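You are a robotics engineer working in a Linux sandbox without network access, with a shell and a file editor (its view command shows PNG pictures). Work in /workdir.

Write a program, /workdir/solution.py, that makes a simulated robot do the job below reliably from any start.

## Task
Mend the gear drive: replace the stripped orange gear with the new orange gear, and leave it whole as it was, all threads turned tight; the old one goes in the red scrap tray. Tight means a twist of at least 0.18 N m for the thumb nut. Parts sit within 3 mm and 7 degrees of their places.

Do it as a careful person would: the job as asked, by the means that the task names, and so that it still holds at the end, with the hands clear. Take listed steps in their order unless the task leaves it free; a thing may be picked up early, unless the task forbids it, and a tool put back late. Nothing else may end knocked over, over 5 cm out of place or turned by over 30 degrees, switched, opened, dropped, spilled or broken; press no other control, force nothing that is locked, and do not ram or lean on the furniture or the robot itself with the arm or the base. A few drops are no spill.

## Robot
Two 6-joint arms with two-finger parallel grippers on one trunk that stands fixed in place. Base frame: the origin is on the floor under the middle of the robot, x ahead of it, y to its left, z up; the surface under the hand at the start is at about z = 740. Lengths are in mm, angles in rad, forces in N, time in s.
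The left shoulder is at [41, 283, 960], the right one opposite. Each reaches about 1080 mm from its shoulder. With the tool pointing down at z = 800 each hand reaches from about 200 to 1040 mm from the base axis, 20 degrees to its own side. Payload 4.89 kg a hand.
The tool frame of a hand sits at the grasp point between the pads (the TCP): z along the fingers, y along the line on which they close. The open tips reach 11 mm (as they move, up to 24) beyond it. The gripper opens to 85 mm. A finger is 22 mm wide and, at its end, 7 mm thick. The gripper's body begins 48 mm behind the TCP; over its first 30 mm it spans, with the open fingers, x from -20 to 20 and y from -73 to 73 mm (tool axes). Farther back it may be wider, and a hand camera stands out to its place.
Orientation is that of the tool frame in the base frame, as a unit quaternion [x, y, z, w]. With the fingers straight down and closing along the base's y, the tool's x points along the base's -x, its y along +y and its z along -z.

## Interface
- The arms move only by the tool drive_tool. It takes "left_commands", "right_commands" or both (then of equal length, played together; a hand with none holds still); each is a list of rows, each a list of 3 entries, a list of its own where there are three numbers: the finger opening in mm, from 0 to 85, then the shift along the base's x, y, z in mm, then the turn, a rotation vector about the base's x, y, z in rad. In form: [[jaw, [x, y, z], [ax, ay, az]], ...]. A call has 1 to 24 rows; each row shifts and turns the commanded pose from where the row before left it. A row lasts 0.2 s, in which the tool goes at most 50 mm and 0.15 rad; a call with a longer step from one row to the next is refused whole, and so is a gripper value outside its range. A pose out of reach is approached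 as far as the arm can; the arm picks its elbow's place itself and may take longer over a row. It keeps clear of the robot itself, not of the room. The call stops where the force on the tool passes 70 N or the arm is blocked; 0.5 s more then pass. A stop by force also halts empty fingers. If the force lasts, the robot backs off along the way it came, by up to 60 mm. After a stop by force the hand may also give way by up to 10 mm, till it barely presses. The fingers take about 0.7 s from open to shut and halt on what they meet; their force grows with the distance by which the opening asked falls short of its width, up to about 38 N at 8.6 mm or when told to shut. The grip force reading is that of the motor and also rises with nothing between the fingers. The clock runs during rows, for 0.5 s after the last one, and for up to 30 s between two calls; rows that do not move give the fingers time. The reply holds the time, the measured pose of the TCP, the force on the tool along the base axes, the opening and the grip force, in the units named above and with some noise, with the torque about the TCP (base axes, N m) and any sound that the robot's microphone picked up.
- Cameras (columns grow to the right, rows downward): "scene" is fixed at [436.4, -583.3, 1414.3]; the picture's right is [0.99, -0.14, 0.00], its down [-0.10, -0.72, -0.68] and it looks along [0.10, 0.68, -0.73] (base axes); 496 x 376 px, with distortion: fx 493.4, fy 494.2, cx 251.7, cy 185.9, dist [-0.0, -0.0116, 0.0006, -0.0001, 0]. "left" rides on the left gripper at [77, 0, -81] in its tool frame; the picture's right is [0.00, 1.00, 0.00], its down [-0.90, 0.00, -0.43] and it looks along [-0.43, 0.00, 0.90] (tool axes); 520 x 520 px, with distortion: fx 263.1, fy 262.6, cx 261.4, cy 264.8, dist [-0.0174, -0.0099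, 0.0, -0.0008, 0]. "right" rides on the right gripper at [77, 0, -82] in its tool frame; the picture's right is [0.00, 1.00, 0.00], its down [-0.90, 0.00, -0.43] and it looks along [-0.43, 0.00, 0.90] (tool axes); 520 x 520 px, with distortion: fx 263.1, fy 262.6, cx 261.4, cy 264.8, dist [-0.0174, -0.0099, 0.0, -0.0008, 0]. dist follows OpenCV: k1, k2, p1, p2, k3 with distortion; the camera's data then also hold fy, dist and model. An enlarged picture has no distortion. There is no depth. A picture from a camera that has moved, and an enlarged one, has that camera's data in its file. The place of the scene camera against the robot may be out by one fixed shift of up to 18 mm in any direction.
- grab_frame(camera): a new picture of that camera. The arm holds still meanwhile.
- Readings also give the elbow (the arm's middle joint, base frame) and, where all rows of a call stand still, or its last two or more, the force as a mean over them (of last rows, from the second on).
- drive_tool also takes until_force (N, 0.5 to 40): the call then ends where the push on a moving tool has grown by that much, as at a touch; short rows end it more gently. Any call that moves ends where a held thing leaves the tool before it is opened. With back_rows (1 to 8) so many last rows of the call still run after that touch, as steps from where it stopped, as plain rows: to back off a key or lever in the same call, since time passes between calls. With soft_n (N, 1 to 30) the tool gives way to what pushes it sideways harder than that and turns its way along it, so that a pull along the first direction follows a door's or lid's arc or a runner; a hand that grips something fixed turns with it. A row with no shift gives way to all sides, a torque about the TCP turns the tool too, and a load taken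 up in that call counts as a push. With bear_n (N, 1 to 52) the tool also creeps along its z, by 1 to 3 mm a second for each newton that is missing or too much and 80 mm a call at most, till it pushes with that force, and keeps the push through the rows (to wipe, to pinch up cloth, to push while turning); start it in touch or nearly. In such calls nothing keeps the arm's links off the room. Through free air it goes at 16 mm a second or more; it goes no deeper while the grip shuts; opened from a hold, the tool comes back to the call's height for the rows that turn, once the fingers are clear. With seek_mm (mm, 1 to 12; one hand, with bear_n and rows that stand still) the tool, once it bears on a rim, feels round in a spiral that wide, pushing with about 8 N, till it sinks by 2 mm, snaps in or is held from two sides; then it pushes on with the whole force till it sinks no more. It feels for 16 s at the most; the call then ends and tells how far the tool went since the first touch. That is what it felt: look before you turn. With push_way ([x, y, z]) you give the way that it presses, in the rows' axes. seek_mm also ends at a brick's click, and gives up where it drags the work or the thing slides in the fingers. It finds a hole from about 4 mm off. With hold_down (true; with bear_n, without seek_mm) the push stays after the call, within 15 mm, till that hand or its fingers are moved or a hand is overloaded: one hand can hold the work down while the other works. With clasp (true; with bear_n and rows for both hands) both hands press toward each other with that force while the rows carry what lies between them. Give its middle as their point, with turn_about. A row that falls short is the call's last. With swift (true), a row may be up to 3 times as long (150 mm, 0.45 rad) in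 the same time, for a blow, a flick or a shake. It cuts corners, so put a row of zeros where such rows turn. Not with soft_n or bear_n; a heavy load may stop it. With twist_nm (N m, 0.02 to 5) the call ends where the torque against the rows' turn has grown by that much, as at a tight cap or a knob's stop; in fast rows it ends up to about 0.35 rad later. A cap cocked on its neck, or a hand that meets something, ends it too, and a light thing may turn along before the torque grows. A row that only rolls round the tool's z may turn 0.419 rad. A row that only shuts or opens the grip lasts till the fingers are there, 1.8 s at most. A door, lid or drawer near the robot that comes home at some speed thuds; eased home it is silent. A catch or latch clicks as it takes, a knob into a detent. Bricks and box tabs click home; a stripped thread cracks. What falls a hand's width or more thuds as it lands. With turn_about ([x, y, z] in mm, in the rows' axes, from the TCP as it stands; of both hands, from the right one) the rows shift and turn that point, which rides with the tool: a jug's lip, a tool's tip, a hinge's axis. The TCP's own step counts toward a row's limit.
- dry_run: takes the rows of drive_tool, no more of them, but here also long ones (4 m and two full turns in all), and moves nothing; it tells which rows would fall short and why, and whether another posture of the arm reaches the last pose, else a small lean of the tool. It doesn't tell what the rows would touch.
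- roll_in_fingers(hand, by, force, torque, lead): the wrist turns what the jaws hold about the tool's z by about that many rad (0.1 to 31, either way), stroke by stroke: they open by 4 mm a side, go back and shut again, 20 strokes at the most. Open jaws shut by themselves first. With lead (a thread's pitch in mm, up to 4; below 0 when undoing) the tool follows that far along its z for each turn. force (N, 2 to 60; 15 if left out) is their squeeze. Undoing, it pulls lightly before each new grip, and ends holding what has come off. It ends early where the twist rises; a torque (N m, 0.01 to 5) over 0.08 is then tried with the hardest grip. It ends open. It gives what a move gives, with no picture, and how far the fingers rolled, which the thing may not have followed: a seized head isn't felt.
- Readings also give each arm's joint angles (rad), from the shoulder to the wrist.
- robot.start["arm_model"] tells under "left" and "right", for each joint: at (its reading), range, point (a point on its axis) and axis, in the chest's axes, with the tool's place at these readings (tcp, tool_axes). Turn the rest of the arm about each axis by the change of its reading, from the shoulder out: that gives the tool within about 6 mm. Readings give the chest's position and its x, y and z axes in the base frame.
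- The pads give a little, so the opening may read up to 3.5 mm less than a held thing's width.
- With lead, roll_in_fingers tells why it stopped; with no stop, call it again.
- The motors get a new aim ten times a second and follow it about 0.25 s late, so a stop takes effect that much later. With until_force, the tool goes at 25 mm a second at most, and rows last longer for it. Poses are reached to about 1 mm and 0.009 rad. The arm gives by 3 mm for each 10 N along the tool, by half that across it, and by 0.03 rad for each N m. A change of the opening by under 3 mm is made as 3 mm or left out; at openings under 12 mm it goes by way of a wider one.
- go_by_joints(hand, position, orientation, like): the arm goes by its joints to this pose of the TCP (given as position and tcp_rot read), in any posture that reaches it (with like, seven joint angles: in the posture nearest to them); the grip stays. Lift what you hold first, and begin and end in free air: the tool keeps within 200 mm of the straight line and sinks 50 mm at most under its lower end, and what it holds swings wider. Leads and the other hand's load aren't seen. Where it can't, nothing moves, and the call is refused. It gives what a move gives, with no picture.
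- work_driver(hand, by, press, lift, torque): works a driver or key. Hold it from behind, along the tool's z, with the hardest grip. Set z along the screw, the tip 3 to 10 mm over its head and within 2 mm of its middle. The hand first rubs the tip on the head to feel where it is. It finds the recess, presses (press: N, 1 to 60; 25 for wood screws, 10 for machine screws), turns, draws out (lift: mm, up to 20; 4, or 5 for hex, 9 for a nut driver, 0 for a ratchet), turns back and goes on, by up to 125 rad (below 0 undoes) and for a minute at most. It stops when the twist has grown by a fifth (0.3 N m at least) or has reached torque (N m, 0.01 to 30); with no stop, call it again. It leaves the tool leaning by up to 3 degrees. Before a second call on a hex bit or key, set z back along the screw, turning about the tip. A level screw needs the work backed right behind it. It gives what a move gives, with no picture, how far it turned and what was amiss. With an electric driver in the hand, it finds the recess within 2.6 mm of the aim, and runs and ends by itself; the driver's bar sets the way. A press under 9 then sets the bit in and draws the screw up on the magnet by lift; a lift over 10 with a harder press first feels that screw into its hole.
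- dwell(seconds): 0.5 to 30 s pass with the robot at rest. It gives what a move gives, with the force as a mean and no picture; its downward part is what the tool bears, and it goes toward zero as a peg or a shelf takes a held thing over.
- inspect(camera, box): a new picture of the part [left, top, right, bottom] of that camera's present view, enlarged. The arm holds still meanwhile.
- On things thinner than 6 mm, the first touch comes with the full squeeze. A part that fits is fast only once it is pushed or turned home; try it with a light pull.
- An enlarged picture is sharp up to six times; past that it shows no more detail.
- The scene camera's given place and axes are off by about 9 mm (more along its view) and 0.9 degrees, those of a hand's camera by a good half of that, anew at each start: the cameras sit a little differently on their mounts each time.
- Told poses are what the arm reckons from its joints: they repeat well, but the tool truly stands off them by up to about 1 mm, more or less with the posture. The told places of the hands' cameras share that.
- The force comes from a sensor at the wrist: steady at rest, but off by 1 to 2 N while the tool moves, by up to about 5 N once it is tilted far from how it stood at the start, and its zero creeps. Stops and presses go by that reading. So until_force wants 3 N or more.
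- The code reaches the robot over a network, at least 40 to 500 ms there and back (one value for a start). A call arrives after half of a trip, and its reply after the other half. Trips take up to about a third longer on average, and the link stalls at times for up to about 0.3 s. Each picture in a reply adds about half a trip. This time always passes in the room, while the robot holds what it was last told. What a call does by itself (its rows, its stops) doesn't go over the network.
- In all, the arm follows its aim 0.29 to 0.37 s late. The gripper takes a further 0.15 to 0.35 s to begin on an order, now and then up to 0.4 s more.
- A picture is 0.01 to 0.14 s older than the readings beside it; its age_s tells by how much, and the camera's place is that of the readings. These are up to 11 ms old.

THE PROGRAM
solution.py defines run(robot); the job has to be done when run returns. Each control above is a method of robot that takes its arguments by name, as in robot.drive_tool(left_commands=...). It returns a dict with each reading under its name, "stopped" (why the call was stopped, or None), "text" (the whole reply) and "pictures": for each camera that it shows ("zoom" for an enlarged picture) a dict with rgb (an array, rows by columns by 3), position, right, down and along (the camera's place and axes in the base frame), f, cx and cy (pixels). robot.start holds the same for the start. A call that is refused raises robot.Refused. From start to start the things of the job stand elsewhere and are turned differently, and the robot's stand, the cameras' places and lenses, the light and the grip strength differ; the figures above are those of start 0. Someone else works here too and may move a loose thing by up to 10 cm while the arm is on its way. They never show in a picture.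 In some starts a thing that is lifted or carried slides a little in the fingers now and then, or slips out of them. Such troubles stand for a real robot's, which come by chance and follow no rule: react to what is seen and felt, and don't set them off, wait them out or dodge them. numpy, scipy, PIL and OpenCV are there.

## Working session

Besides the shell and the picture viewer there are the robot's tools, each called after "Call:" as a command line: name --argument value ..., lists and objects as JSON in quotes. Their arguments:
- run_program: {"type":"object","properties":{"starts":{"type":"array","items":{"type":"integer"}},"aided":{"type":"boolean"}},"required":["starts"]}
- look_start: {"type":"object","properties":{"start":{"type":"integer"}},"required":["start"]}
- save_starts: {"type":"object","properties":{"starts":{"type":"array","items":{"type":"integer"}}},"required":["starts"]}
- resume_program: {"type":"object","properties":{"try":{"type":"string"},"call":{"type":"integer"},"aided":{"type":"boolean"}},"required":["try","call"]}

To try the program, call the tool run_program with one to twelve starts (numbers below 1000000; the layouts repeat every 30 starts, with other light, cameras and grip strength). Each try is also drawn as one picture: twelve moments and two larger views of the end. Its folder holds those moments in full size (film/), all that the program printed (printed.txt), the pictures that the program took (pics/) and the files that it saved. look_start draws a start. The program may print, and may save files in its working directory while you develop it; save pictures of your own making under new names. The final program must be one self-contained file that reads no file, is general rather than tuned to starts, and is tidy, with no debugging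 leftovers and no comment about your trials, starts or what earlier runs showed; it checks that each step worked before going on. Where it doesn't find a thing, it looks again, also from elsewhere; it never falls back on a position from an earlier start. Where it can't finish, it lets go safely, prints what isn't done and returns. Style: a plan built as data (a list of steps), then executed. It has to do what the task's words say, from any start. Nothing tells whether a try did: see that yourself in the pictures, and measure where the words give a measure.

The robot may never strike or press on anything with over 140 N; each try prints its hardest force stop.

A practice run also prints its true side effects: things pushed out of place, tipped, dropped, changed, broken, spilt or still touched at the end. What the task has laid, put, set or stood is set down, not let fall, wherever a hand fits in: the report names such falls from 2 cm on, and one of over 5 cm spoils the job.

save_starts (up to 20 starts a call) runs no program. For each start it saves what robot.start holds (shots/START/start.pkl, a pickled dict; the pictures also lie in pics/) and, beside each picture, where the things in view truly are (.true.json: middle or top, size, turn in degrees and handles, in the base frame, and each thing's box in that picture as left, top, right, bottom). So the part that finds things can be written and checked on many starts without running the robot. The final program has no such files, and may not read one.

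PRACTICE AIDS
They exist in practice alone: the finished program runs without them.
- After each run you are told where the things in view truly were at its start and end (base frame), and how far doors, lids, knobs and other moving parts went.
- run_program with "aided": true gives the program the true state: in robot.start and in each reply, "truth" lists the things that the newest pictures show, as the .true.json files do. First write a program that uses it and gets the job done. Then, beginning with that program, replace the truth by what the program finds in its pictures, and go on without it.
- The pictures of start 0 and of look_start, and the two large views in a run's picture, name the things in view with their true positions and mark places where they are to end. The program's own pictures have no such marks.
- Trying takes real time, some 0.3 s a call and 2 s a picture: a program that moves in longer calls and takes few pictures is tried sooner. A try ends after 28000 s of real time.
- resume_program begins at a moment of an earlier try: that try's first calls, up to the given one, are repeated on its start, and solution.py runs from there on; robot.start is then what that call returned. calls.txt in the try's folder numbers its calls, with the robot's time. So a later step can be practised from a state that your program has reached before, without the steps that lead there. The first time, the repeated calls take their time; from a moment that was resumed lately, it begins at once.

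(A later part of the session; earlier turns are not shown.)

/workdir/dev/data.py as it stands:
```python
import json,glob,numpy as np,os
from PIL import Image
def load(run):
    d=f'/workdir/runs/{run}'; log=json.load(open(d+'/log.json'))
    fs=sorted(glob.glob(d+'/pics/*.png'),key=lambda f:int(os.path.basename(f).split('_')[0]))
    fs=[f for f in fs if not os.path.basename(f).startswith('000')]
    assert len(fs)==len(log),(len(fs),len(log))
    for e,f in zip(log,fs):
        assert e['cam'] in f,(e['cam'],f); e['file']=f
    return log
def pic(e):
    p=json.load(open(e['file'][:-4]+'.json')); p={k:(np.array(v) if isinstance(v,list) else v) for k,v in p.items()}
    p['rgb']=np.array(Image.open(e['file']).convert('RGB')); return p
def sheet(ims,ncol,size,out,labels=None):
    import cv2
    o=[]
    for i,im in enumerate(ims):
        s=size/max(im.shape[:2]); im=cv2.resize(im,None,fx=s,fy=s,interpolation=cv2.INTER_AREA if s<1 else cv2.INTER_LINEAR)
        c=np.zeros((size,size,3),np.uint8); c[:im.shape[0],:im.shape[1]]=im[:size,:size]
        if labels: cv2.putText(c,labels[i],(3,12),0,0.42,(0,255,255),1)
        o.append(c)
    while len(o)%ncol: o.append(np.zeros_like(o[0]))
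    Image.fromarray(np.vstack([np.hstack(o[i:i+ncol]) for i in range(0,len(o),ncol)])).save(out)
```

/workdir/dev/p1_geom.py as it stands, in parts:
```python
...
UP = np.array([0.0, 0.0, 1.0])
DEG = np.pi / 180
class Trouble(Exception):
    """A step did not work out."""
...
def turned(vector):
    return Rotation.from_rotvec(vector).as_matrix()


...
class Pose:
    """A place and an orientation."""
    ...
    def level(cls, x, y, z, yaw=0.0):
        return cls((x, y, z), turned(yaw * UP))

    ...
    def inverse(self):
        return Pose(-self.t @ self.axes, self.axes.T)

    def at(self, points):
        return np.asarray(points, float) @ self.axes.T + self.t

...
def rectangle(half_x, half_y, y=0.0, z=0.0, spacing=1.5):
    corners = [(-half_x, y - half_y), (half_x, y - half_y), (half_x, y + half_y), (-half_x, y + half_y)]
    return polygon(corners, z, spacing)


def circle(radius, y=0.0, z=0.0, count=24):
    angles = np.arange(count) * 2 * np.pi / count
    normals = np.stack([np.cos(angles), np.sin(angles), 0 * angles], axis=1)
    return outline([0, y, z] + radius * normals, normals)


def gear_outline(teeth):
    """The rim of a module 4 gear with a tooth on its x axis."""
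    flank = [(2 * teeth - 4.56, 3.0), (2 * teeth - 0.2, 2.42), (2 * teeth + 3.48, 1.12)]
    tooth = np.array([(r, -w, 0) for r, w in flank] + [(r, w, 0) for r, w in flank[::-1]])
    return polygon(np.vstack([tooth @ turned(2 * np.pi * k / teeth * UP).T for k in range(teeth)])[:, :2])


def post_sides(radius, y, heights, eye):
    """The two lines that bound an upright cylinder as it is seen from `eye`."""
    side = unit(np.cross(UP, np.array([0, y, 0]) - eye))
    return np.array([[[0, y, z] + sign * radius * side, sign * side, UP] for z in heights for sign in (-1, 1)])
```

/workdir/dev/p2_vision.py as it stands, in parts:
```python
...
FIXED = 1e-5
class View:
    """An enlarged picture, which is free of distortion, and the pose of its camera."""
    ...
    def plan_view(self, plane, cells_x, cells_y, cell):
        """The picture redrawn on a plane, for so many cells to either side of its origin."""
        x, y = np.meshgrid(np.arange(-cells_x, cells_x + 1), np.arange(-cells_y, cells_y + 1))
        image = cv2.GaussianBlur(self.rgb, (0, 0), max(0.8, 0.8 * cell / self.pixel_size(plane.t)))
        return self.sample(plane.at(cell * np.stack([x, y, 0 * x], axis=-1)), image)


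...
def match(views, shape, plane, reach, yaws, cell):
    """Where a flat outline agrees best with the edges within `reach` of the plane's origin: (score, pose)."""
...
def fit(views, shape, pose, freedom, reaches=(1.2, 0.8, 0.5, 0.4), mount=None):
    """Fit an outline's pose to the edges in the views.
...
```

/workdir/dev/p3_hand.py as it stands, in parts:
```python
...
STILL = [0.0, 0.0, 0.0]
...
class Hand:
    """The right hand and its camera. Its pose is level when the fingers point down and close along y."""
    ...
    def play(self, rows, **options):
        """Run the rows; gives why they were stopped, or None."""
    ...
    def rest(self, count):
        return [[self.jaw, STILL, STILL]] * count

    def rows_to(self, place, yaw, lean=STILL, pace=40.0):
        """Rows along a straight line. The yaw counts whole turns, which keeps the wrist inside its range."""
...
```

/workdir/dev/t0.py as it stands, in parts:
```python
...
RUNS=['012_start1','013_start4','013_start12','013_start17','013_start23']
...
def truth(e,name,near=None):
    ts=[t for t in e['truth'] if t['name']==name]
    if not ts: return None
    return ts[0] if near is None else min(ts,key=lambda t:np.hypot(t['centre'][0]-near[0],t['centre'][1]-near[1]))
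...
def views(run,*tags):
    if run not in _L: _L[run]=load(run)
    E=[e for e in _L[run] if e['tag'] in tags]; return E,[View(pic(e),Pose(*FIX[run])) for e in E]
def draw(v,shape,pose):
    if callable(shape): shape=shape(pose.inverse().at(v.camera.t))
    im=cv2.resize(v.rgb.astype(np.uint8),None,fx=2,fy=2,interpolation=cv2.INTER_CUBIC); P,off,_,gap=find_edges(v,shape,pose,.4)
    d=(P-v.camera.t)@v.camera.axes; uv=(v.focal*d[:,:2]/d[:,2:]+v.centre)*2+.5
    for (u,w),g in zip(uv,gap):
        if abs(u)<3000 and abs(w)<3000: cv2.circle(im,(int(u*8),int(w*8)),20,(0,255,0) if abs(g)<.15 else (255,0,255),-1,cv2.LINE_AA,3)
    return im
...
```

```bash
cd /workdir && head -12 runs/014_start12/printed.txt | cut -c1-700; ls runs/014_start12/pics; cat runs/014_start12/pics/*zoom.json; echo; cat runs/014_start12/pics/*_right.json | head -c 1500
```

```text
-5 {'stopped': None, 'text': "right hand would fall short: row 2 (row 2: the arm would meet the robot's body; short by 23.0 mm and 0.0 rad; no clear posture reaches the last pose from here; it does with the tool turned by [-0.262, 0.017, 0.0] rad about the base axes)", 'right hand would fall short': "row 2 (row 2: the arm would meet the robot's body; short by 23.0 mm and 0.0 rad; no clear posture reaches the last pose from here; it does with the tool turned by [-0.262, 0.017, 0.0] rad about the base axes)", 'truth': [{'name': 'small green gear', 'centre': [440.0, -113.0, 782.0], 'size': [42.0, 42.0, 9.0], 'yaw': -70.0, 'tilt': 0, 'foot_top_z': [778.0, 787.0]}, {'name': 'new orange gear', 'ce
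25 {'stopped': None, 'text': "right hand would fall short: row 2 (row 2: the arm would meet the robot's body; short by 23.0 mm and 0.0 rad; no clear posture reaches the last pose from here; it does with the tool turned by [-0.244, 0.087, 0.0] rad about the base axes)", 'right hand would fall short': "row 2 (row 2: the arm would meet the robot's body; short by 23.0 mm and 0.0 rad; no clear posture reaches the last pose from here; it does with the tool turned by [-0.244, 0.087, 0.0] rad about the base axes)", 'truth': [{'name': 'small green gear', 'centre': [440.0, -113.0, 782.0], 'size': [42.0, 42.0, 9.0], 'yaw': -70.0, 'tilt': 0, 'foot_top_z': [778.0, 787.0]}, {'name': 'new orange gear', 'ce
55 {'stopped': None, 'text': "right hand would fall short: row 2 (row 2: the arm would meet the robot's body; short by 23.0 mm and 0.0 rad; no clear posture reaches the last pose from here; it does with the tool turned by [-0.157, -0.209, 0.0] rad about the base axes)", 'right hand would fall short': "row 2 (row 2: the arm would meet the robot's body; short by 23.0 mm and 0.0 rad; no clear posture reaches the last pose from here; it does with the tool turned by [-0.157, -0.209, 0.0] rad about the base axes)", 'truth': [{'name': 'small green gear', 'centre': [440.0, -113.0, 782.0], 'size': [42.0, 42.0, 9.0], 'yaw': -70.0, 'tilt': 0, 'foot_top_z': [778.0, 787.0]}, {'name': 'new orange gear', '
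85 {'stopped': None, 'text': "right hand would fall short: row 2 (row 2: the arm would meet the robot's body; short by 23.0 mm and 0.0 rad; no clear posture reaches the last pose from here; it does with the tool turned by [-0.017, -0.262, 0.0] rad about the base axes)", 'right hand would fall short': "row 2 (row 2: the arm would meet the robot's body; short by 23.0 mm and 0.0 rad; no clear posture reaches the last pose from here; it does with the tool turned by [-0.017, -0.262, 0.0] rad about the base axes)", 'truth': [{'name': 'small green gear', 'centre': [440.0, -113.0, 782.0], 'size': [42.0, 42.0, 9.0], 'yaw': -70.0, 'tilt': 0, 'foot_top_z': [778.0, 787.0]}, {'name': 'new orange gear', '
115 {'stopped': None, 'text': "right hand would fall short: row 2 (row 2: the arm would meet the robot's body; short by 23.0 mm and 0.0 rad; no clear posture reaches the last pose from here; it does with the tool turned by [0.105, -0.244, 0.0] rad about the base axes)", 'right hand would fall short': "row 2 (row 2: the arm would meet the robot's body; short by 23.0 mm and 0.0 rad; no clear posture reaches the last pose from here; it does with the tool turned by [0.105, -0.244, 0.0] rad about the base axes)", 'truth': [{'name': 'small green gear', 'centre': [440.0, -113.0, 782.0], 'size': [42.0, 42.0, 9.0], 'yaw': -70.0, 'tilt': 0, 'foot_top_z': [778.0, 787.0]}, {'name': 'new orange gear', 'c
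-35 {'stopped': None, 'text': "right hand would fall short: row 2 (row 2: the arm would meet the robot's body; short by 23.0 mm and 0.0 rad; no clear posture reaches the last pose from here; it does with the tool turned by [-0.209, 0.157, 0.0] rad about the base axes)", 'right hand would fall short': "row 2 (row 2: the arm would meet the robot's body; short by 23.0 mm and 0.0 rad; no clear posture reaches the last pose from here; it does with the tool turned by [-0.209, 0.157, 0.0] rad about the base axes)", 'truth': [{'name': 'small green gear', 'centre': [440.0, -113.0, 782.0], 'size': [42.0, 42.0, 9.0], 'yaw': -70.0, 'tilt': 0, 'foot_top_z': [778.0, 787.0]}, {'name': 'new orange gear', 'c
-65 {'stopped': None, 'text': "right hand would fall short: row 2 (row 2: the arm would meet the robot's body; short by 23.0 mm and 0.0 rad; no clear posture reaches the last pose from here; it does with the tool turned by [-0.105, 0.244, 0.0] rad about the base axes)", 'right hand would fall short': "row 2 (row 2: the arm would meet the robot's body; short by 23.0 mm and 0.0 rad; no clear posture reaches the last pose from here; it does with the tool turned by [-0.105, 0.244, 0.0] rad about the base axes)", 'truth': [{'name': 'small green gear', 'centre': [440.0, -113.0, 782.0], 'size': [42.0, 42.0, 9.0], 'yaw': -70.0, 'tilt': 0, 'foot_top_z': [778.0, 787.0]}, {'name': 'new orange gear', 'c
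-95 {'stopped': None, 'text': "right hand would fall short: row 2 (row 2: the arm would meet the robot's body; short by 23.0 mm and 0.0 rad; no clear posture reaches the last pose from here; it does with the tool turned by [0.017, 0.262, 0.0] rad about the base axes)", 'right hand would fall short': "row 2 (row 2: the arm would meet the robot's body; short by 23.0 mm and 0.0 rad; no clear posture reaches the last pose from here; it does with the tool turned by [0.017, 0.262, 0.0] rad about the base axes)", 'truth': [{'name': 'small green gear', 'centre': [440.0, -113.0, 782.0], 'size': [42.0, 42.0, 9.0], 'yaw': -70.0, 'tilt': 0, 'foot_top_z': [778.0, 787.0]}, {'name': 'new orange gear', 'cen
go [-0.36  0.32  0.12  0.2   0.5  -0.13] +.5 [-0.46  0.12  0.32 -0.21  0.42 -0.22] +1 [-0.46  0.12  0.32 -0.21  0.42 -0.22]
   bounce [ 0.72  0.19  0.12  0.24 -0.   -0.  ] +.5 [ 0.72  0.09  0.22  0.24 -0.   -0.  ]
   down3 [ 0.62  0.19 -9.28  0.24 -0.   -0.  ] +.5 [ 0.52  0.19 -9.28  0.24 -0.   -0.  ]
go [ 0.34 -1.19 -0.51 -0.08  0.13 -0.19] +.5 [ 0.34 -1.19 -0.61 -0.24  0.13 -0.19] +1 [ 0.34 -1.19 -0.61 -0.24  0.13 -0.19]
000_left.json
000_left.png
000_right.json
000_right.png
000_scene.json
000_scene.png
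004_zoom.json
004_zoom.png
005_right.json
005_right.png
{"position": [373.2, -130.1, 1181.8], "right": [-0.0013, 1.0, -0.0002], "down": [0.9023, 0.0012, 0.4312], "along": [0.4312, 0.0004, -0.9023], "f": 235.6, "cx": 260.2, "cy": 265.4, "age_s": 0.083}
{"position": [517.7, -515.4, 1111.6], "right": [-0.0011, 1.0, -0.0006], "down": [0.9021, 0.0013, 0.4316], "along": [0.4316, -0.0001, -0.9021], "f": 263.1, "cx": 261.4, "cy": 264.8, "fy": 262.6, "dist": [-0.0174, -0.0099, 0.0, -0.0008, 0], "model": "radial", "age_s": 0.088}{"position": [373.2, -130.2, 1181.8], "right": [-0.0014, 1.0, -0.0003], "down": [0.9022, 0.0013, 0.4312], "along": [0.4312, 0.0003, -0.9022], "f": 263.1, "cx": 261.4, "cy": 264.8, "fy": 262.6, "dist": [-0.0174, -0.0099, 0.0, -0.0008, 0], "model": "radial", "age_s": 0.091}
```

```bash
cd /workdir/dev && cat p1_geom.py p2_vision.py p3_hand.py > ../solution.py && cat >> ../solution.py <<'EOF'
def run(robot):
    h=Hand(robot); np.set_printoptions(suppress=True,precision=2)
    d=np.array([350,520,1100])-robot.start['left_position']; robot.drive_tool(left_commands=[[85,(d/14).tolist(),[0,0,0]]]*14)
    h.play(h.rows_to([450,-130,1100],0)+h.rest(1)); h.play(h.rows_to([380,-300,860],0)+h.rest(1))
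    def ok(p,yaw,lean):
        o=robot.dry_run(right_commands=[[68,(np.array([p[0],p[1],860])-h.pose.t).tolist(),[0,0,yaw-h.yaw]],[68,STILL,(turned(yaw*UP)@[0,lean,0]).tolist()],[68,[0,0,p[2]-860],STILL]])
        if 'right hand would fall short' not in o: 
            ok.t=o['text']; return '  ok'
        s=o['text']; return '%4.0f'%float(s.split('short by ')[-1].split(' mm')[0])
    for p in ((320,-362,769),(290,-283,769),(285,-350,769),(260,-283,769),(285,-200,769),(285,-100,772),(285,0,772),(285,150,772),(350,-283,769),(330,-450,769)):
        print(p,' | '.join(' '.join(ok(p,y*DEG,l*DEG) for l in (0,10,20,30,-15)) for y in (0,-60,60)))
    print(ok.t)
EOF
```

```text
(no output)
```

Call:
run_program --starts '[12]' --aided true

```text
start 12: the program ran to its end; ended at 73 s after 153 calls; force stops 0; side effects: none; picture: runs/015_start12/film.png
truly, at the start (base frame, mm): small green gear middle [440.0, -113.0, 782.0], turned -70.0 degrees; new orange gear middle [320.0, -362.0, 752.0], turned 160.0 degrees; large blue gear middle [440.0, -206.0, 782.0], turned -90.0 degrees; wooden strip middle [440.0, -160.0, 792.0], turned -90.0 degrees; thumb nut middle [440.0, -68.0, 802.0], turned -90.0 degrees; thumb nut middle [440.0, -252.0, 802.0], turned -90.0 degrees; stripped orange gear middle [440.0, -155.0, 782.0], turned -90.0 degrees; red scrap tray top [445.0, 75.0, 752.0], turned -90.0 degrees; folded red t-shirt middle [610.0, -703.0, 771.0], turned -89.0 degrees; folded blue t-shirt middle [619.0, -698.0, 750.0], turned -91.0 degrees; gear drive leaflet middle [736.0, -70.0, 873.0], turned -92.0 degrees; red scrap tray middle [445.0, 75.0, 760.0], turned -90.0 degrees; drive base middle [440.0, -160.0, 777.0], turned -90.0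 degrees; black work board middle [405.0, -160.0, 747.0], turned -90.0 degrees
truly, at the end (base frame, mm): small green gear middle [440.0, -113.0, 782.0], turned -70.0 degrees; new orange gear middle [320.0, -362.0, 752.0], turned 160.0 degrees; large blue gear middle [440.0, -206.0, 782.0], turned -90.0 degrees; wooden strip middle [440.0, -160.0, 792.0], turned -90.0 degrees; thumb nut middle [440.0, -68.0, 802.0], turned -90.0 degrees; thumb nut middle [440.0, -252.0, 802.0], turned -90.0 degrees; stripped orange gear middle [440.0, -155.0, 782.0], turned -90.0 degrees; red scrap tray top [445.0, 75.0, 752.0], turned -90.0 degrees; black work board middle [405.0, -160.0, 747.0], turned -90.0 degrees; drive base middle [440.0, -160.0, 777.0], turned -90.0 degrees; red scrap tray middle [445.0, 75.0, 760.0], turned -90.0 degrees; gear drive leaflet middle [736.0, -70.0, 873.0], turned -92.0 degrees; yellow painting t-shirt middle [605.0, 371.0, 775.0], its own corners (two of the hem, then the upper outer ends) [[609.0, 452.0, 742.0], [628.0, 376.0, 741.0], [507.0, 355.0, 741.0], [678.0, 432.0, 743.0]], the middle of its top edge [552.0, 279.0, 742.0], 17% lying open
(320, -362, 769)   24   ok   ok   ok    0 |   26   ok   ok   ok   65 |   24   ok   ok   ok   84
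(290, -283, 769)   20   ok   ok   ok    0 |   20    9   ok   ok    6 |   20   ok   ok   ok    0
(285, -350, 769)   70   ok   ok   ok    0 |   71   44    6   ok    0 |   71   19   ok   ok    0
(260, -283, 769)   63   ok   ok   ok    0 |   64   54   38   10   61 |   63   ok   ok   ok    0
(285, -200, 769)   ok   ok   ok   ok   28 |   ok   ok   ok   ok   ok |   ok   ok   ok   ok   65
(285, -100, 772)   ok   ok   ok   ok   ok |   ok   ok   ok   ok   ok |   ok   ok   ok   ok   ok
(285, 0, 772)   ok   ok   ok   ok   ok |   ok   ok   ok   ok   ok |   ok   ok   ok   ok   ok
(285, 150, 772)   ok   ok   ok   ok   ok |   ok   ok   ok   ok   ok |   ok   ok   ok   ok   ok
(350, -283, 769)   ok   ok   ok   ok   48 |   ok   ok   ok   ok   ok |   ok   ok   ok   ok   19
(330, -450, 769)    6   ok   ok   ok    0 |    6   ok   ok   ok   91 |    6   ok   ok   ok   48
every row is in reach
```

View /workdir/runs/014_start12/pics/004_zoom.png

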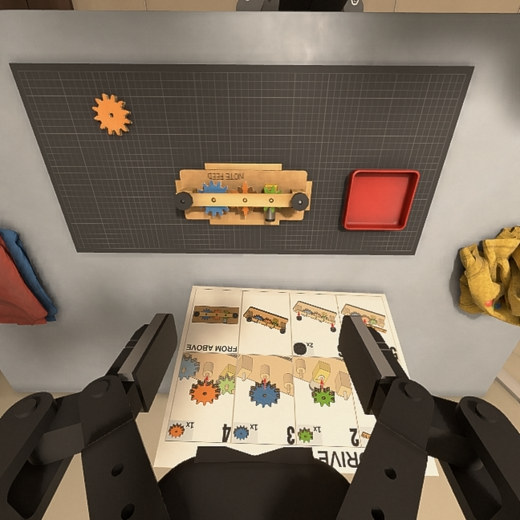

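```bash
cd /workdir/dev && cat > t6.py <<'EOF'
from t0 import *
PEG=dict(blue=-46.45,orange=4.3,green=47.1)
TIPS=np.vstack([circle(1.5,y,48,16) for y in PEG.values()])
def DRIVE(bare,studs):
    def f(eye):
        o=[TIPS]
        for y in studs: o+=[circle(2.05,y,59,16),post_sides(3,y,np.arange(49,56.5,1),eye)]
        if bare: o+=[rectangle(13,11,y,42) for y in (-92,92)]
        return np.vstack(o)
    return f
ims=[]
for run in RUNS:
  print(run)
  for tag,bare,studs in (('drive_nuts-1',0,()),('drive_nuts1',0,(-92,)),('drive_strip',0,(-92,92)),('drive_old',1,(-92,92)),('drive_peg',1,(-92,92)),('drive_new',1,(-92,92)),('drive_studs1',0,(-92,92)),('drive_studs-1',0,(-92,)),('drive_end',0,())):
    E,V=views(run,tag)
    if not E: continue
    t=truth(E[1],'drive base'); c=t['centre']; p=Pose.level(c[0]+4,c[1]-5,748,.02); t0=time.time(); G=[]
    for n,k in ((13,'blue'),(9,'green')):
        sc,q=match(V,gear_outline(n),p*Pose((0,PEG[k],39)),14,np.arange(0,360/n,2)*DEG,.4); q,su,_=fit(V,gear_outline(n),q,[2,2,FIXED,FIXED,FIXED,.1]); G.append((sc,su,q))
    d=G[1][2].t-G[0][2].t; p=Pose.level(*G[0][2].t[:2],748,np.arctan2(-d[0],d[1]))*Pose((0,-PEG['blue'],0)); p0=p
    p,s1,_=fit(V,TIPS,p,[.6,.6,FIXED,FIXED,FIXED,.01],(.9,.6,.4)); p1=p
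    p,s2,_=fit(V,DRIVE(bare,studs),p,[.6,.6,FIXED,FIXED,FIXED,.01],(.6,.4,.3))
    q,_,_=fit(V,DRIVE(bare,studs),p,[.6,.6,2,.02,FIXED,.01],(.6,.4,.3))
    e=lambda a:np.abs((p.inverse()*a).at([[0,-92,0],[0,92,0]])-[[0,-92,0],[0,92,0]]).max().round(2)
    print('  %-13s'%tag,' '.join('%.2f %.2f %.1f'%(a,b,c.yaw/DEG) for a,b,c in G),'| %.2f %.2f'%(s1,s2),(p.t-c)[:2].round(2),'%.2f'%(p.yaw/DEG),'coarse',e(p0),'tips',e(p1),'dz %.1f'%(q.t[2]-748),round(time.time()-t0,1))
    if run==RUNS[3] and tag in('drive_studs1','drive_peg'): ims+=[draw(v,DRIVE(bare,studs),p) for v in V]
sheet(ims,3,600,'t.png')
EOF
python t6.py
```

```text
012_start1
  drive_nuts-1  0.61 0.76 20.8 0.41 0.53 10.1 | 0.88 0.89 [-0.18  0.26] -0.00 coarse 0.07 tips 0.01 dz -0.3 0.2
  drive_nuts1   0.61 0.74 20.7 0.42 0.56 9.9 | 0.81 0.84 [-0.64 -0.27] 0.02 coarse 0.53 tips 0.02 dz -0.4 0.2
  drive_strip   0.60 0.75 20.9 0.41 0.56 10.0 | 0.80 0.80 [-0.09 -0.43] 0.28 coarse 0.54 tips 0.05 dz -0.2 0.2
  drive_old     0.88 0.91 20.9 0.84 0.99 10.0 | 0.77 0.74 [-0.   -0.35] 0.28 coarse 0.67 tips 0.11 dz -0.3 0.2
  drive_peg     0.87 0.92 20.9 0.81 0.98 10.0 | 0.83 0.81 [-0.66 -0.78] 0.26 coarse 0.65 tips 0.06 dz -0.3 0.2
  drive_new     0.84 0.89 20.9 0.77 0.99 10.1 | 0.75 0.66 [-0.66  0.07] 0.30 coarse 0.67 tips 0.16 dz -0.5 0.2
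  drive_studs1  0.61 0.65 20.8 0.42 0.55 10.0 | 0.70 0.71 [-0.45 -0.13] 0.18 coarse 0.43 tips 0.09 dz -0.4 0.2
  drive_studs-1 0.59 0.70 20.7 0.42 0.53 9.8 | 0.77 0.80 [-0.22  0.39] -0.01 coarse 0.46 tips 0.06 dz -0.4 0.2
  drive_end     0.62 0.77 20.8 0.37 0.54 10.2 | 0.88 0.91 [-0.14  0.23] -0.02 coarse 0.94 tips 0.12 dz -0.3 0.2
013_start4
  drive_nuts-1  0.61 0.64 20.9 0.37 0.55 10.1 | 0.66 0.66 [-0.71  0.94] 0.13 coarse 0.03 tips 0.01 dz -0.7 0.2
  drive_nuts1   0.62 0.69 20.9 0.43 0.56 9.9 | 0.69 0.77 [-0.81  1.49] 0.11 coarse 0.24 tips 0.1 dz -0.6 0.2
  drive_strip   0.59 0.66 20.8 0.37 0.58 10.0 | 0.78 0.72 [-0.14  1.08] -0.06 coarse 0.54 tips 0.28 dz -0.4 0.2
  drive_old     0.85 0.92 20.8 0.79 0.98 10.1 | 0.72 0.65 [-0.17  1.23] -0.02 coarse 0.36 tips 0.08 dz -0.4 0.2
  drive_peg     0.87 0.90 20.8 0.80 0.99 10.1 | 0.62 0.57 [-0.13  1.37] 0.06 coarse 0.36 tips 0.07 dz -0.5 0.2
  drive_new     0.72 0.75 20.9 0.72 0.89 10.1 | 0.56 0.53 [-1.16  1.58] 0.08 coarse 0.33 tips 0.1 dz -0.1 0.2
  drive_studs1  0.47 0.55 20.9 0.35 0.49 10.0 | 0.28 0.22 [-0.89  1.43] 0.33 coarse 0.17 tips 0.19 dz -0.1 0.2
  drive_studs-1 0.84 0.91 19.2 0.84 0.98 5.7 | 0.58 0.77 [-0.14  1.11] 0.13 coarse 0.69 tips 0.24 dz -0.6 0.2
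  drive_end     0.88 0.83 19.0 0.81 0.98 5.9 | 0.57 0.55 [-1.16  0.64] 0.14 coarse 0.15 tips 0.01 dz -0.8 0.2
013_start12
  drive_nuts-1  0.59 0.77 20.6 0.40 0.55 10.1 | 0.94 0.94 [0.16 0.06] -0.05 coarse 0.07 tips 0.0 dz -0.3 0.2
  drive_nuts1   0.61 0.78 20.9 0.42 0.59 10.3 | 0.82 0.85 [ 0.28 -0.27] 0.26 coarse 0.18 tips 0.07 dz -0.4 0.2
  drive_strip   0.63 0.77 20.9 0.40 0.58 10.1 | 0.77 0.80 [ 0.34 -0.24] 0.16 coarse 0.4 tips 0.09 dz -0.2 0.2
  drive_old     0.87 0.97 20.9 0.78 0.98 10.0 | 0.75 0.71 [ 0.31 -0.17] 0.17 coarse 0.46 tips 0.03 dz -0.2 0.2
  drive_peg     0.87 0.99 20.9 0.78 0.98 10.1 | 0.79 0.86 [ 0.3  -0.07] 0.18 coarse 0.4 tips 0.09 dz -0.2 0.2
013_start17
  drive_nuts-1  0.56 0.82 20.4 0.45 0.67 9.7 | 0.82 0.82 [-0.48 -0.5 ] -0.35 coarse 0.09 tips 0.01 dz -0.3 0.2
  drive_nuts1   0.59 0.82 20.6 0.45 0.66 9.7 | 0.91 0.86 [-0.78 -0.14] -0.09 coarse 0.29 tips 0.12 dz -0.2 0.2
  drive_strip   0.55 0.82 20.5 0.43 0.68 9.5 | 0.80 0.81 [-0.61 -0.78] -0.37 coarse 0.37 tips 0.07 dz 0.1 0.2
  drive_old     0.79 0.98 20.5 0.91 0.98 9.5 | 0.87 0.86 [-0.6 -1.1] -0.28 coarse 0.39 tips 0.09 dz 0.0 0.2
  drive_peg     0.78 0.96 20.5 0.88 0.99 9.5 | 0.90 0.90 [-0.43 -0.91] -0.29 coarse 0.41 tips 0.13 dz -0.0 0.2
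  drive_new     0.78 0.98 20.5 0.87 0.99 9.5 | 0.87 0.87 [-1.01 -0.92] -0.30 coarse 0.4 tips 0.1 dz 0.0 0.2
  drive_studs1  0.53 0.85 20.5 0.42 0.65 9.5 | 0.88 0.78 [-1.   -0.95] -0.36 coarse 0.53 tips 0.12 dz 0.3 0.2
013_start23
  drive_nuts-1  0.58 0.78 20.7 0.39 0.48 9.9 | 0.91 0.92 [-0.06 -0.37] -0.09 coarse 0.11 tips 0.0 dz -0.4 0.2
  drive_nuts1   0.60 0.75 20.8 0.39 0.53 10.0 | 0.89 0.90 [-0.43 -0.32] -0.04 coarse 0.18 tips 0.05 dz -0.3 0.2
  drive_strip   0.64 0.65 21.0 0.41 0.52 10.5 | 0.75 0.81 [-0.17 -0.28] 0.27 coarse 0.59 tips 0.34 dz -0.2 0.2
  drive_old     0.91 0.94 21.0 0.85 0.98 10.6 | 0.91 0.80 [-0.15 -0.69] 0.30 coarse 0.39 tips 0.11 dz -0.0 0.2
  drive_peg     0.89 0.92 21.1 0.84 0.99 10.5 | 0.77 0.74 [-0.32 -0.53] 0.34 coarse 0.42 tips 0.18 dz -0.3 0.2
  drive_new     0.89 1.00 20.9 0.83 0.98 10.5 | 0.97 0.88 [-0.19  0.08] 0.21 coarse 0.47 tips 0.07 dz 0.0 0.2
  drive_studs1  0.61 0.77 20.7 0.41 0.52 10.3 | 0.89 0.92 [-0.58 -0.12] -0.03 coarse 0.56 tips 0.09 dz -0.1 0.2
  drive_studs-1 0.49 0.79 20.1 0.41 0.54 9.8 | 0.77 0.83 [-0.05 -0.21] -0.60 coarse 0.81 tips 0.25 dz -0.4 0.2
```

View /workdir/dev/t.png

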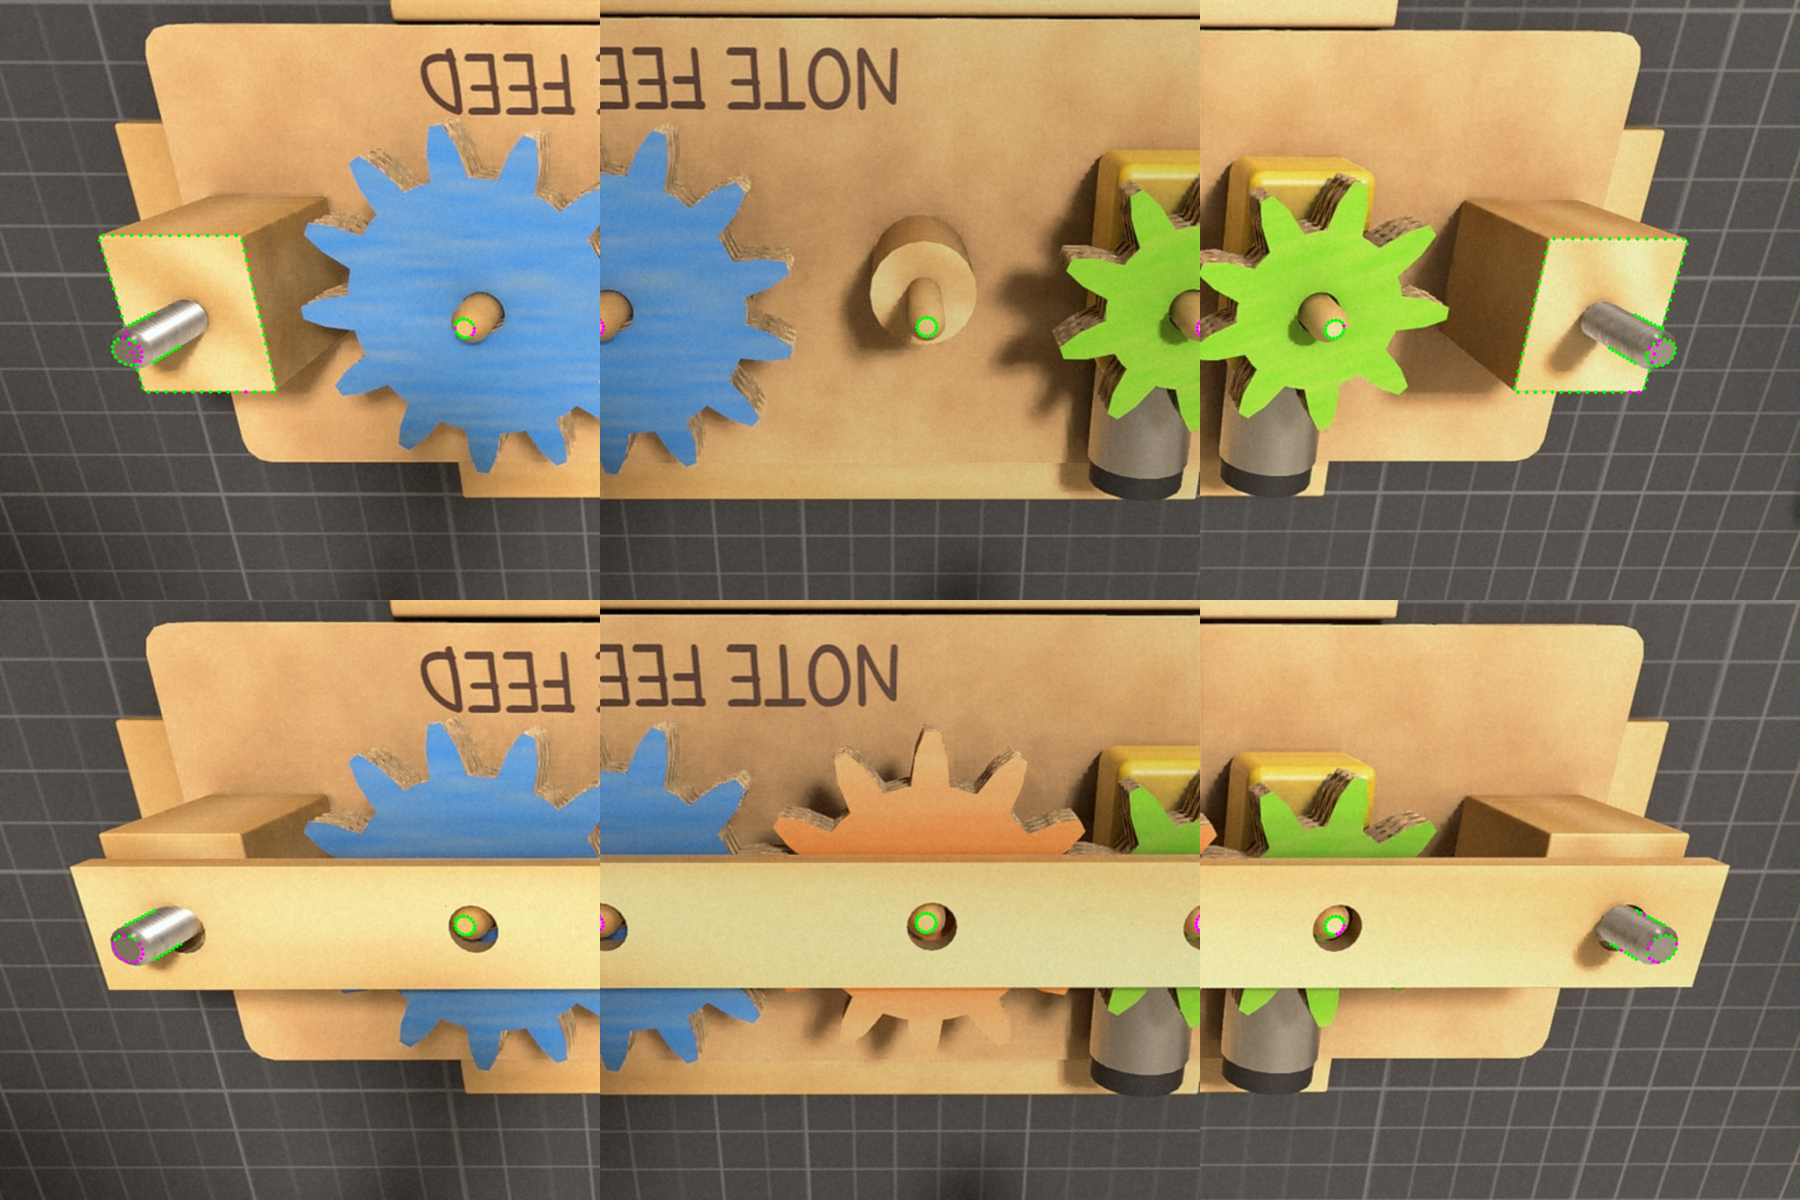

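```bash
cd /workdir/dev && python - <<'EOF'
import json,glob,numpy as np
r=[]
for s in range(30):
    T={}
    for f in glob.glob(f'/workdir/shots/{s}/pics/*.true.json'):
        for t in json.load(open(f))['things']:
            if 'centre' in t: T[t['name']]=t
    g=np.array(T['new orange gear']['centre'][:2]); d=np.array(T['drive base']['centre'][:2]); L=T['gear drive leaflet']; a=np.radians(L['yaw']); u=np.array([np.cos(a),np.sin(a)]); v=np.array([-u[1],u[0]])
    def dist(p): q=p-L['centre'][:2]; return np.hypot(max(abs(q@u)-210,0),max(abs(q@v)-96.5,0))
    r.append((s,round(dist(g)),round(min(dist(d+[0,92]),dist(d-[0,92]))),round(dist(np.array(T['red scrap tray']['centre'][:2]))),round(np.hypot(*(g-[41,-283])))))
print('start, gear-leaflet, nut-leaflet, tray-leaflet, gear-shoulder'); print(r)
EOF
cat > p2b_map.py <<'EOF'


class ColourMap:
    """What a picture from above shows on a level plane, sorted by colour."""

    def __init__(self, view, z, cell):
        eye = view.camera.t
        height = eye[2] - z
        self.cell = cell
        plane = Pose.level(eye[0] + 0.1 * height, eye[1], z)
        counts = (np.array([0.56, 1.15]) * height / cell).astype(int)
        self.corner = plane.t[:2] - counts * cell
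        image, self.inside = view.plan_view(plane, *counts, cell)
        grey = self.inside & (np.ptp(image, axis=2) < 0.25 * image.max(axis=2))
        if grey.any():
            image = image * image[grey].mean() / image[grey].mean(axis=0)
        self.hue, self.saturation, self.value = cv2.cvtColor(image.astype(np.float32), cv2.COLOR_RGB2HSV).transpose(2, 0, 1)

    def cells(self, points):
        return np.round((np.asarray(points)[..., :2] - self.corner) / self.cell).astype(np.int32)

    def places(self, mask):
        return np.argwhere(mask)[:, ::-1] * self.cell + self.corner

    def read(self, layer, points):
        columns, rows = np.moveaxis(self.cells(points), -1, 0)
        return layer[rows.clip(0, layer.shape[0] - 1), columns.clip(0, layer.shape[1] - 1)]

    def covered_by(self, points, margin=0.0):
        """The cells within `margin` of the points' convex hull."""
        mask = np.zeros(self.inside.shape, np.uint8)
        cv2.fillConvexPoly(mask, cv2.convexHull(self.cells(points)), 1)
        return self.room(mask == 0) <= margin

    def room(self, free):
        """How far each cell lies from the nearest one that is not free."""
        return cv2.distanceTransform(free.astype(np.uint8), cv2.DIST_L2, 5) * self.cell

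    def coloured(self, hue, spread):
        near = np.abs((self.hue - hue + 180) % 360 - 180) < spread
        return self.inside & near & (self.saturation > 0.35) & (self.value > 45)

    def patches(self, mask, thinnest):
        """The connected patches of a mask, largest first, without what is thinner than so many mm."""
        brush = np.ones((int(thinnest / self.cell) | 1,) * 2, np.uint8)
        count, labels, stats, _ = cv2.connectedComponentsWithStats(
            cv2.morphologyEx(mask.astype(np.uint8), cv2.MORPH_OPEN, brush))
        return [labels == k for k in sorted(range(1, count), key=lambda k: -stats[k, cv2.CC_STAT_AREA])[:6]]

    def board(self):
        """The cells of the black board, and those of them that something stands on."""
        grey = self.inside & (self.saturation < 0.3)
        levels = self.value[grey].clip(0, 255).astype(np.uint8)
        if len(levels) < 1000:
            raise Trouble("the board is not in view")
        split = cv2.threshold(levels, 0, 255, cv2.THRESH_OTSU)[0]
        dark = np.median(levels[levels <= split])
        patches = self.patches(grey & (self.value < (dark + 2 * split) / 3), 14)
        if not patches or patches[0].sum() * self.cell ** 2 < 40000:
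            raise Trouble("the board is not in view")
        board = self.covered_by(self.places(patches[0]))
        return board, board & (self.saturation > 0.3) & (self.value > 45)

    def tray(self):
        """The middle of the red tray and the direction of its longer side, or None."""
        for patch in self.patches(self.coloured(0, 14), 3):
            middle, sides, angle = cv2.minAreaRect(self.places(patch).astype(np.float32))
            if 92 < min(sides) < 125 and 103 < max(sides) < 135 and patch.sum() * self.cell ** 2 > 0.55 * np.prod(sides):
                return np.array(middle), angle * DEG + (sides[1] > sides[0]) * np.pi / 2
        return None
EOF
cat > t7.py <<'EOF'
from t0 import *
exec(open('p2b_map.py').read())
import json,glob
def undist(p):
    K=np.array([[p['f'],0,p['cx']],[0,p['fy'],p['cy']],[0,0,1]]); K2=K.copy(); K2[1,1]=p['f']
    p=dict(p); p['rgb']=cv2.undistort(np.ascontiguousarray(p['rgb']),K,np.array(p['dist'],float),None,K2); return p
items=[]
for s in range(30):
    st=pickle.load(open(f'/workdir/shots/{s}/start.pkl','rb')); T={t['name']:t for f in glob.glob(f'/workdir/shots/{s}/pics/*.true.json') for t in json.load(open(f))['things'] if 'centre' in t}
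    items.append((str(s),undist(st['pictures']['right']),T))
for run in RUNS:
    for e in load(run):
        if e['tag']=='survey0': items.append((run[4:],undist(pic(e)),{t['name']:t for t in e['truth']}))
ims=[]
for n,p,T in items:
    v=View(p,Pose()); m=ColourMap(v,748,2.0); im=np.clip(cv2.cvtColor(np.dstack([m.hue,m.saturation,m.value]),cv2.COLOR_HSV2RGB),0,255).astype(np.uint8)*m.inside[...,None]
    try:
        b,t=m.board(); im=np.ascontiguousarray(im); cv2.drawContours(im,cv2.findContours(b.astype(np.uint8),0,1)[0],-1,(0,255,255),1); cv2.drawContours(im,cv2.findContours(t.astype(np.uint8),0,1)[0],-1,(255,0,255),1)
        g=ColourMap(v,787,2.0); on=g.covered_by(m.places(b)); B=g.places(g.coloured(212,25)&on); G=g.places(g.coloured(90,25)&on)
        s=f'{len(B)} {(B.mean(0)-T["large blue gear"]["centre"][:2]).round()} {len(G)} {(G.mean(0)-T["small green gear"]["centre"][:2]).round()}'
    except Trouble as e: s=str(e)
    tr=ColourMap(v,772,2.0).tray(); print(n,s,tr and ((tr[0]-T['red scrap tray']['centre'][:2]).round().tolist(),round(tr[1]/DEG)))
    ims.append(np.ascontiguousarray(im.transpose(1,0,2)))
o=[cv2.resize(i,(360,176),interpolation=cv2.INTER_AREA) for i in ims]
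Image.fromarray(np.vstack([np.hstack(o[i:i+5]) for i in range(0,35,5)])).save('t.png')
EOF
python t7.py 2>&1 | grep -v -i warn
```

```text
  s=f'{len(B)} {(B.mean(0)-T["large blue gear"]["centre"][:2]).round()} {len(G)} {(G.mean(0)-T["small green gear"]["centre"][:2]).round()}'
  ret = um.true_divide(
0 100 [-10.  -3.] 50 [-9. -5.] None
1 122 [-0.  7.] 46 [2. 5.] None
2 95 [-10.   6.] 33 [-13.   3.] None
3 97 [-4. -1.] 27 [-6. -5.] None
4 155 [-2. 10.] 39 [2. 9.] None
5 137 [ 5. -0.] 45 [ 7. -5.] None
6 the board is not in view None
7 40 [ 26. -17.] 0 [nan nan] None
8 148 [-2. -3.] 0 [nan nan] None
9 114 [ 1. -2.] 59 [ 2. -3.] ([114.0, -744.0], 180)
10 128 [ 3. -0.] 41 [ 5. -4.] None
11 the board is not in view None
12 0 [nan nan] 0 [nan nan] None
13 100 [-1.  7.] 35 [-3.  7.] None
14 111 [23. -7.] 0 [nan nan] None
15 the board is not in view None
16 127 [11.  1.] 39 [12. -4.] None
17 77 [19. -0.] 0 [nan nan] None
18 151 [0. 6.] 37 [7. 3.] None
19 131 [-0.  2.] 52 [ 1. -1.] ([100.0, -740.0], 90)
20 149 [-4.  1.] 0 [nan nan] None
21 109 [ 3. -0.] 61 [ 2. -2.] None
22 101 [-5.  9.] 35 [-7.  8.] None
23 89 [-4. 15.] 36 [-4. 14.] None
24 125 [4. 2.] 0 [nan nan] None
25 113 [-9.  0.] 33 [-1. -5.] None
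26 74 [-13.  -1.] 32 [-13.  -5.] None
27 the board is not in view None
28 73 [ 7. -4.] 0 [nan nan] None
29 122 [3. 4.] 43 [2. 1.] None
start1 66 [-7.  5.] 33 [-7.  5.] ([-3.0, 5.0], 90)
Traceback (most recent call last):
  File "/workdir/dev/t7.py", line 22, in <module>
    tr=ColourMap(v,772,2.0).tray(); print(n,s,tr and ((tr[0]-T['red scrap tray']['centre'][:2]).round().tolist(),round(tr[1]/DEG)))
                                                             ~^^^^^^^^^^^^^^^^^^
KeyError: 'red scrap tray'Traceback (most recent call last):
  File "<stdin>", line 8, in <module>
KeyError: 'drive base'
```

View /workdir/dev/t.png

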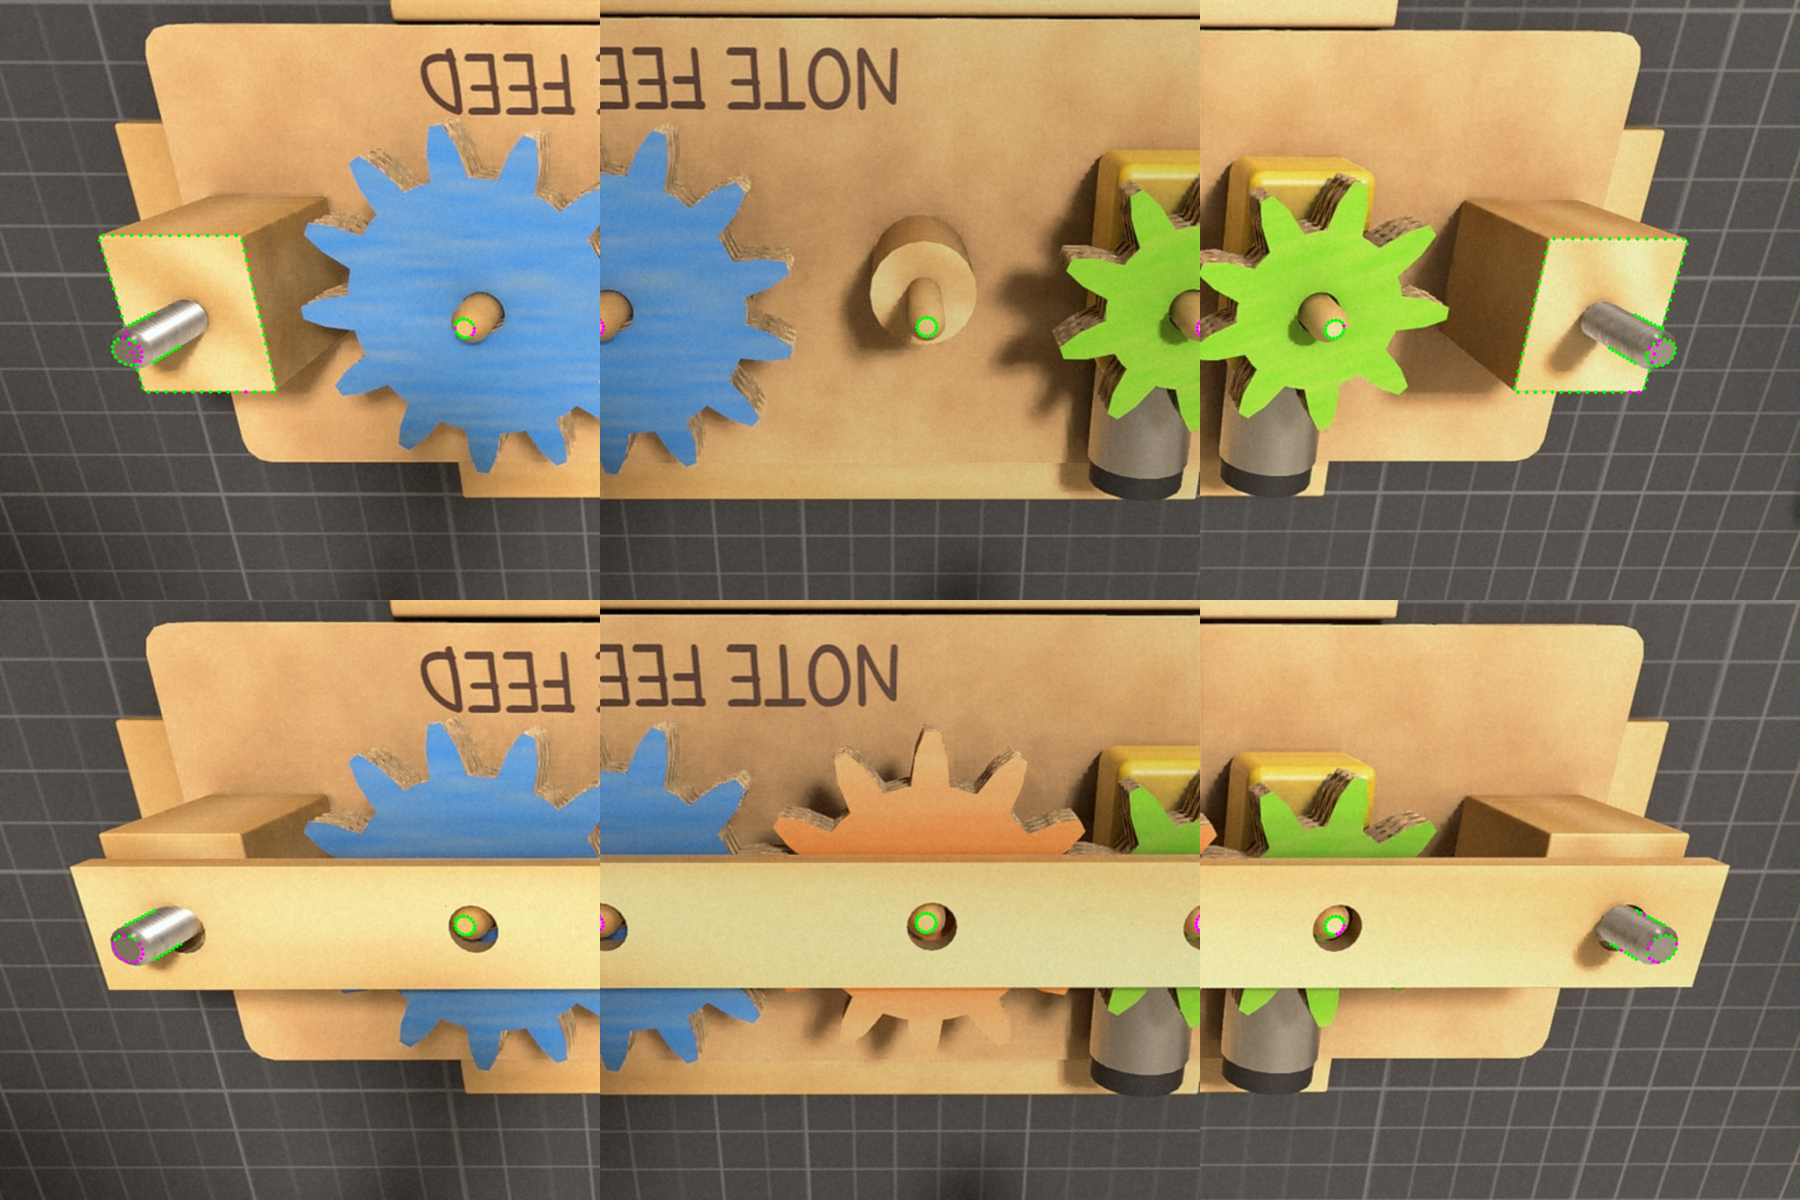

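```bash
cd /workdir/dev && python - <<'EOF'
import json,glob,numpy as np
r=[]
for s in range(30):
    T={}
    for f in glob.glob(f'/workdir/shots/{s}/pics/*.true.json'):
        for t in json.load(open(f))['things']:
            if 'centre' in t: T[t['name']]=t
    try:
        g=np.array(T['new orange gear']['centre'][:2]); d=np.array(T['black work board']['centre'][:2])+[35,0]; L=T['gear drive leaflet']; a=np.radians(L['yaw']); u=np.array([np.cos(a),np.sin(a)]); v=np.array([-u[1],u[0]])
    except KeyError: continue
    def dist(p): q=p-L['centre'][:2]; return np.hypot(max(abs(q@u)-210,0),max(abs(q@v)-96.5,0))
    r.append((s,round(dist(g)),round(min(dist(d+[0,92]),dist(d-[0,92]))),round(np.hypot(*(g-[41,-283])))))
print('start, gear-leaflet, nut-leaflet, gear-shoulder'); print(r)
EOF
sed -i 's/print(n,s,tr and.*/(len(n)>2) and print(n,s,tr)/' t7.py; python -W ignore t7.py
```

```text
start, gear-leaflet, nut-leaflet, gear-shoulder
[(0, 203, 191, 523), (1, 189, 182, 509), (2, 133, 185, 549), (3, 147, 191, 517), (4, 312, 175, 446), (5, 308, 177, 374), (6, 260, 197, 347), (8, 122, 156, 559), (9, 254, 160, 416), (10, 296, 154, 339), (11, 92, 176, 553), (12, 324, 193, 290), (13, 271, 195, 416), (14, 204, 153, 353), (15, 190, 206, 482), (16, 307, 185, 383), (17, 258, 140, 332), (18, 133, 181, 504), (19, 121, 150, 478), (20, 268, 158, 297), (21, 297, 194, 296), (22, 162, 156, 548), (23, 274, 141, 429), (24, 327, 182, 380), (25, 301, 186, 439), (26, 231, 181, 425), (27, 299, 182, 301), (28, 280, 203, 429), (29, 228, 152, 344)]
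start1 66 [-7.  5.] 33 [-7.  5.] (array([492.42993164, 129.69998169]), 1.5707963267948966)
start4 54 [-17.   6.] 30 [-14.   5.] (array([541.11999512, 228.8999939 ]), 1.5707963267948966)
start12 87 [-2.  1.] 54 [ 4. -2.] (array([448.11999512,  71.1000061 ]), 1.5707963267948966)
start17 81 [-2. -2.] 48 [ 2. -4.] (array([496.23999023, 117.99999237]), 1.5707963267948966)
start23 56 [-11.  10.] 25 [-9.  8.] (array([575.7199707 , -16.90000153]), 1.5707963267948966)
```

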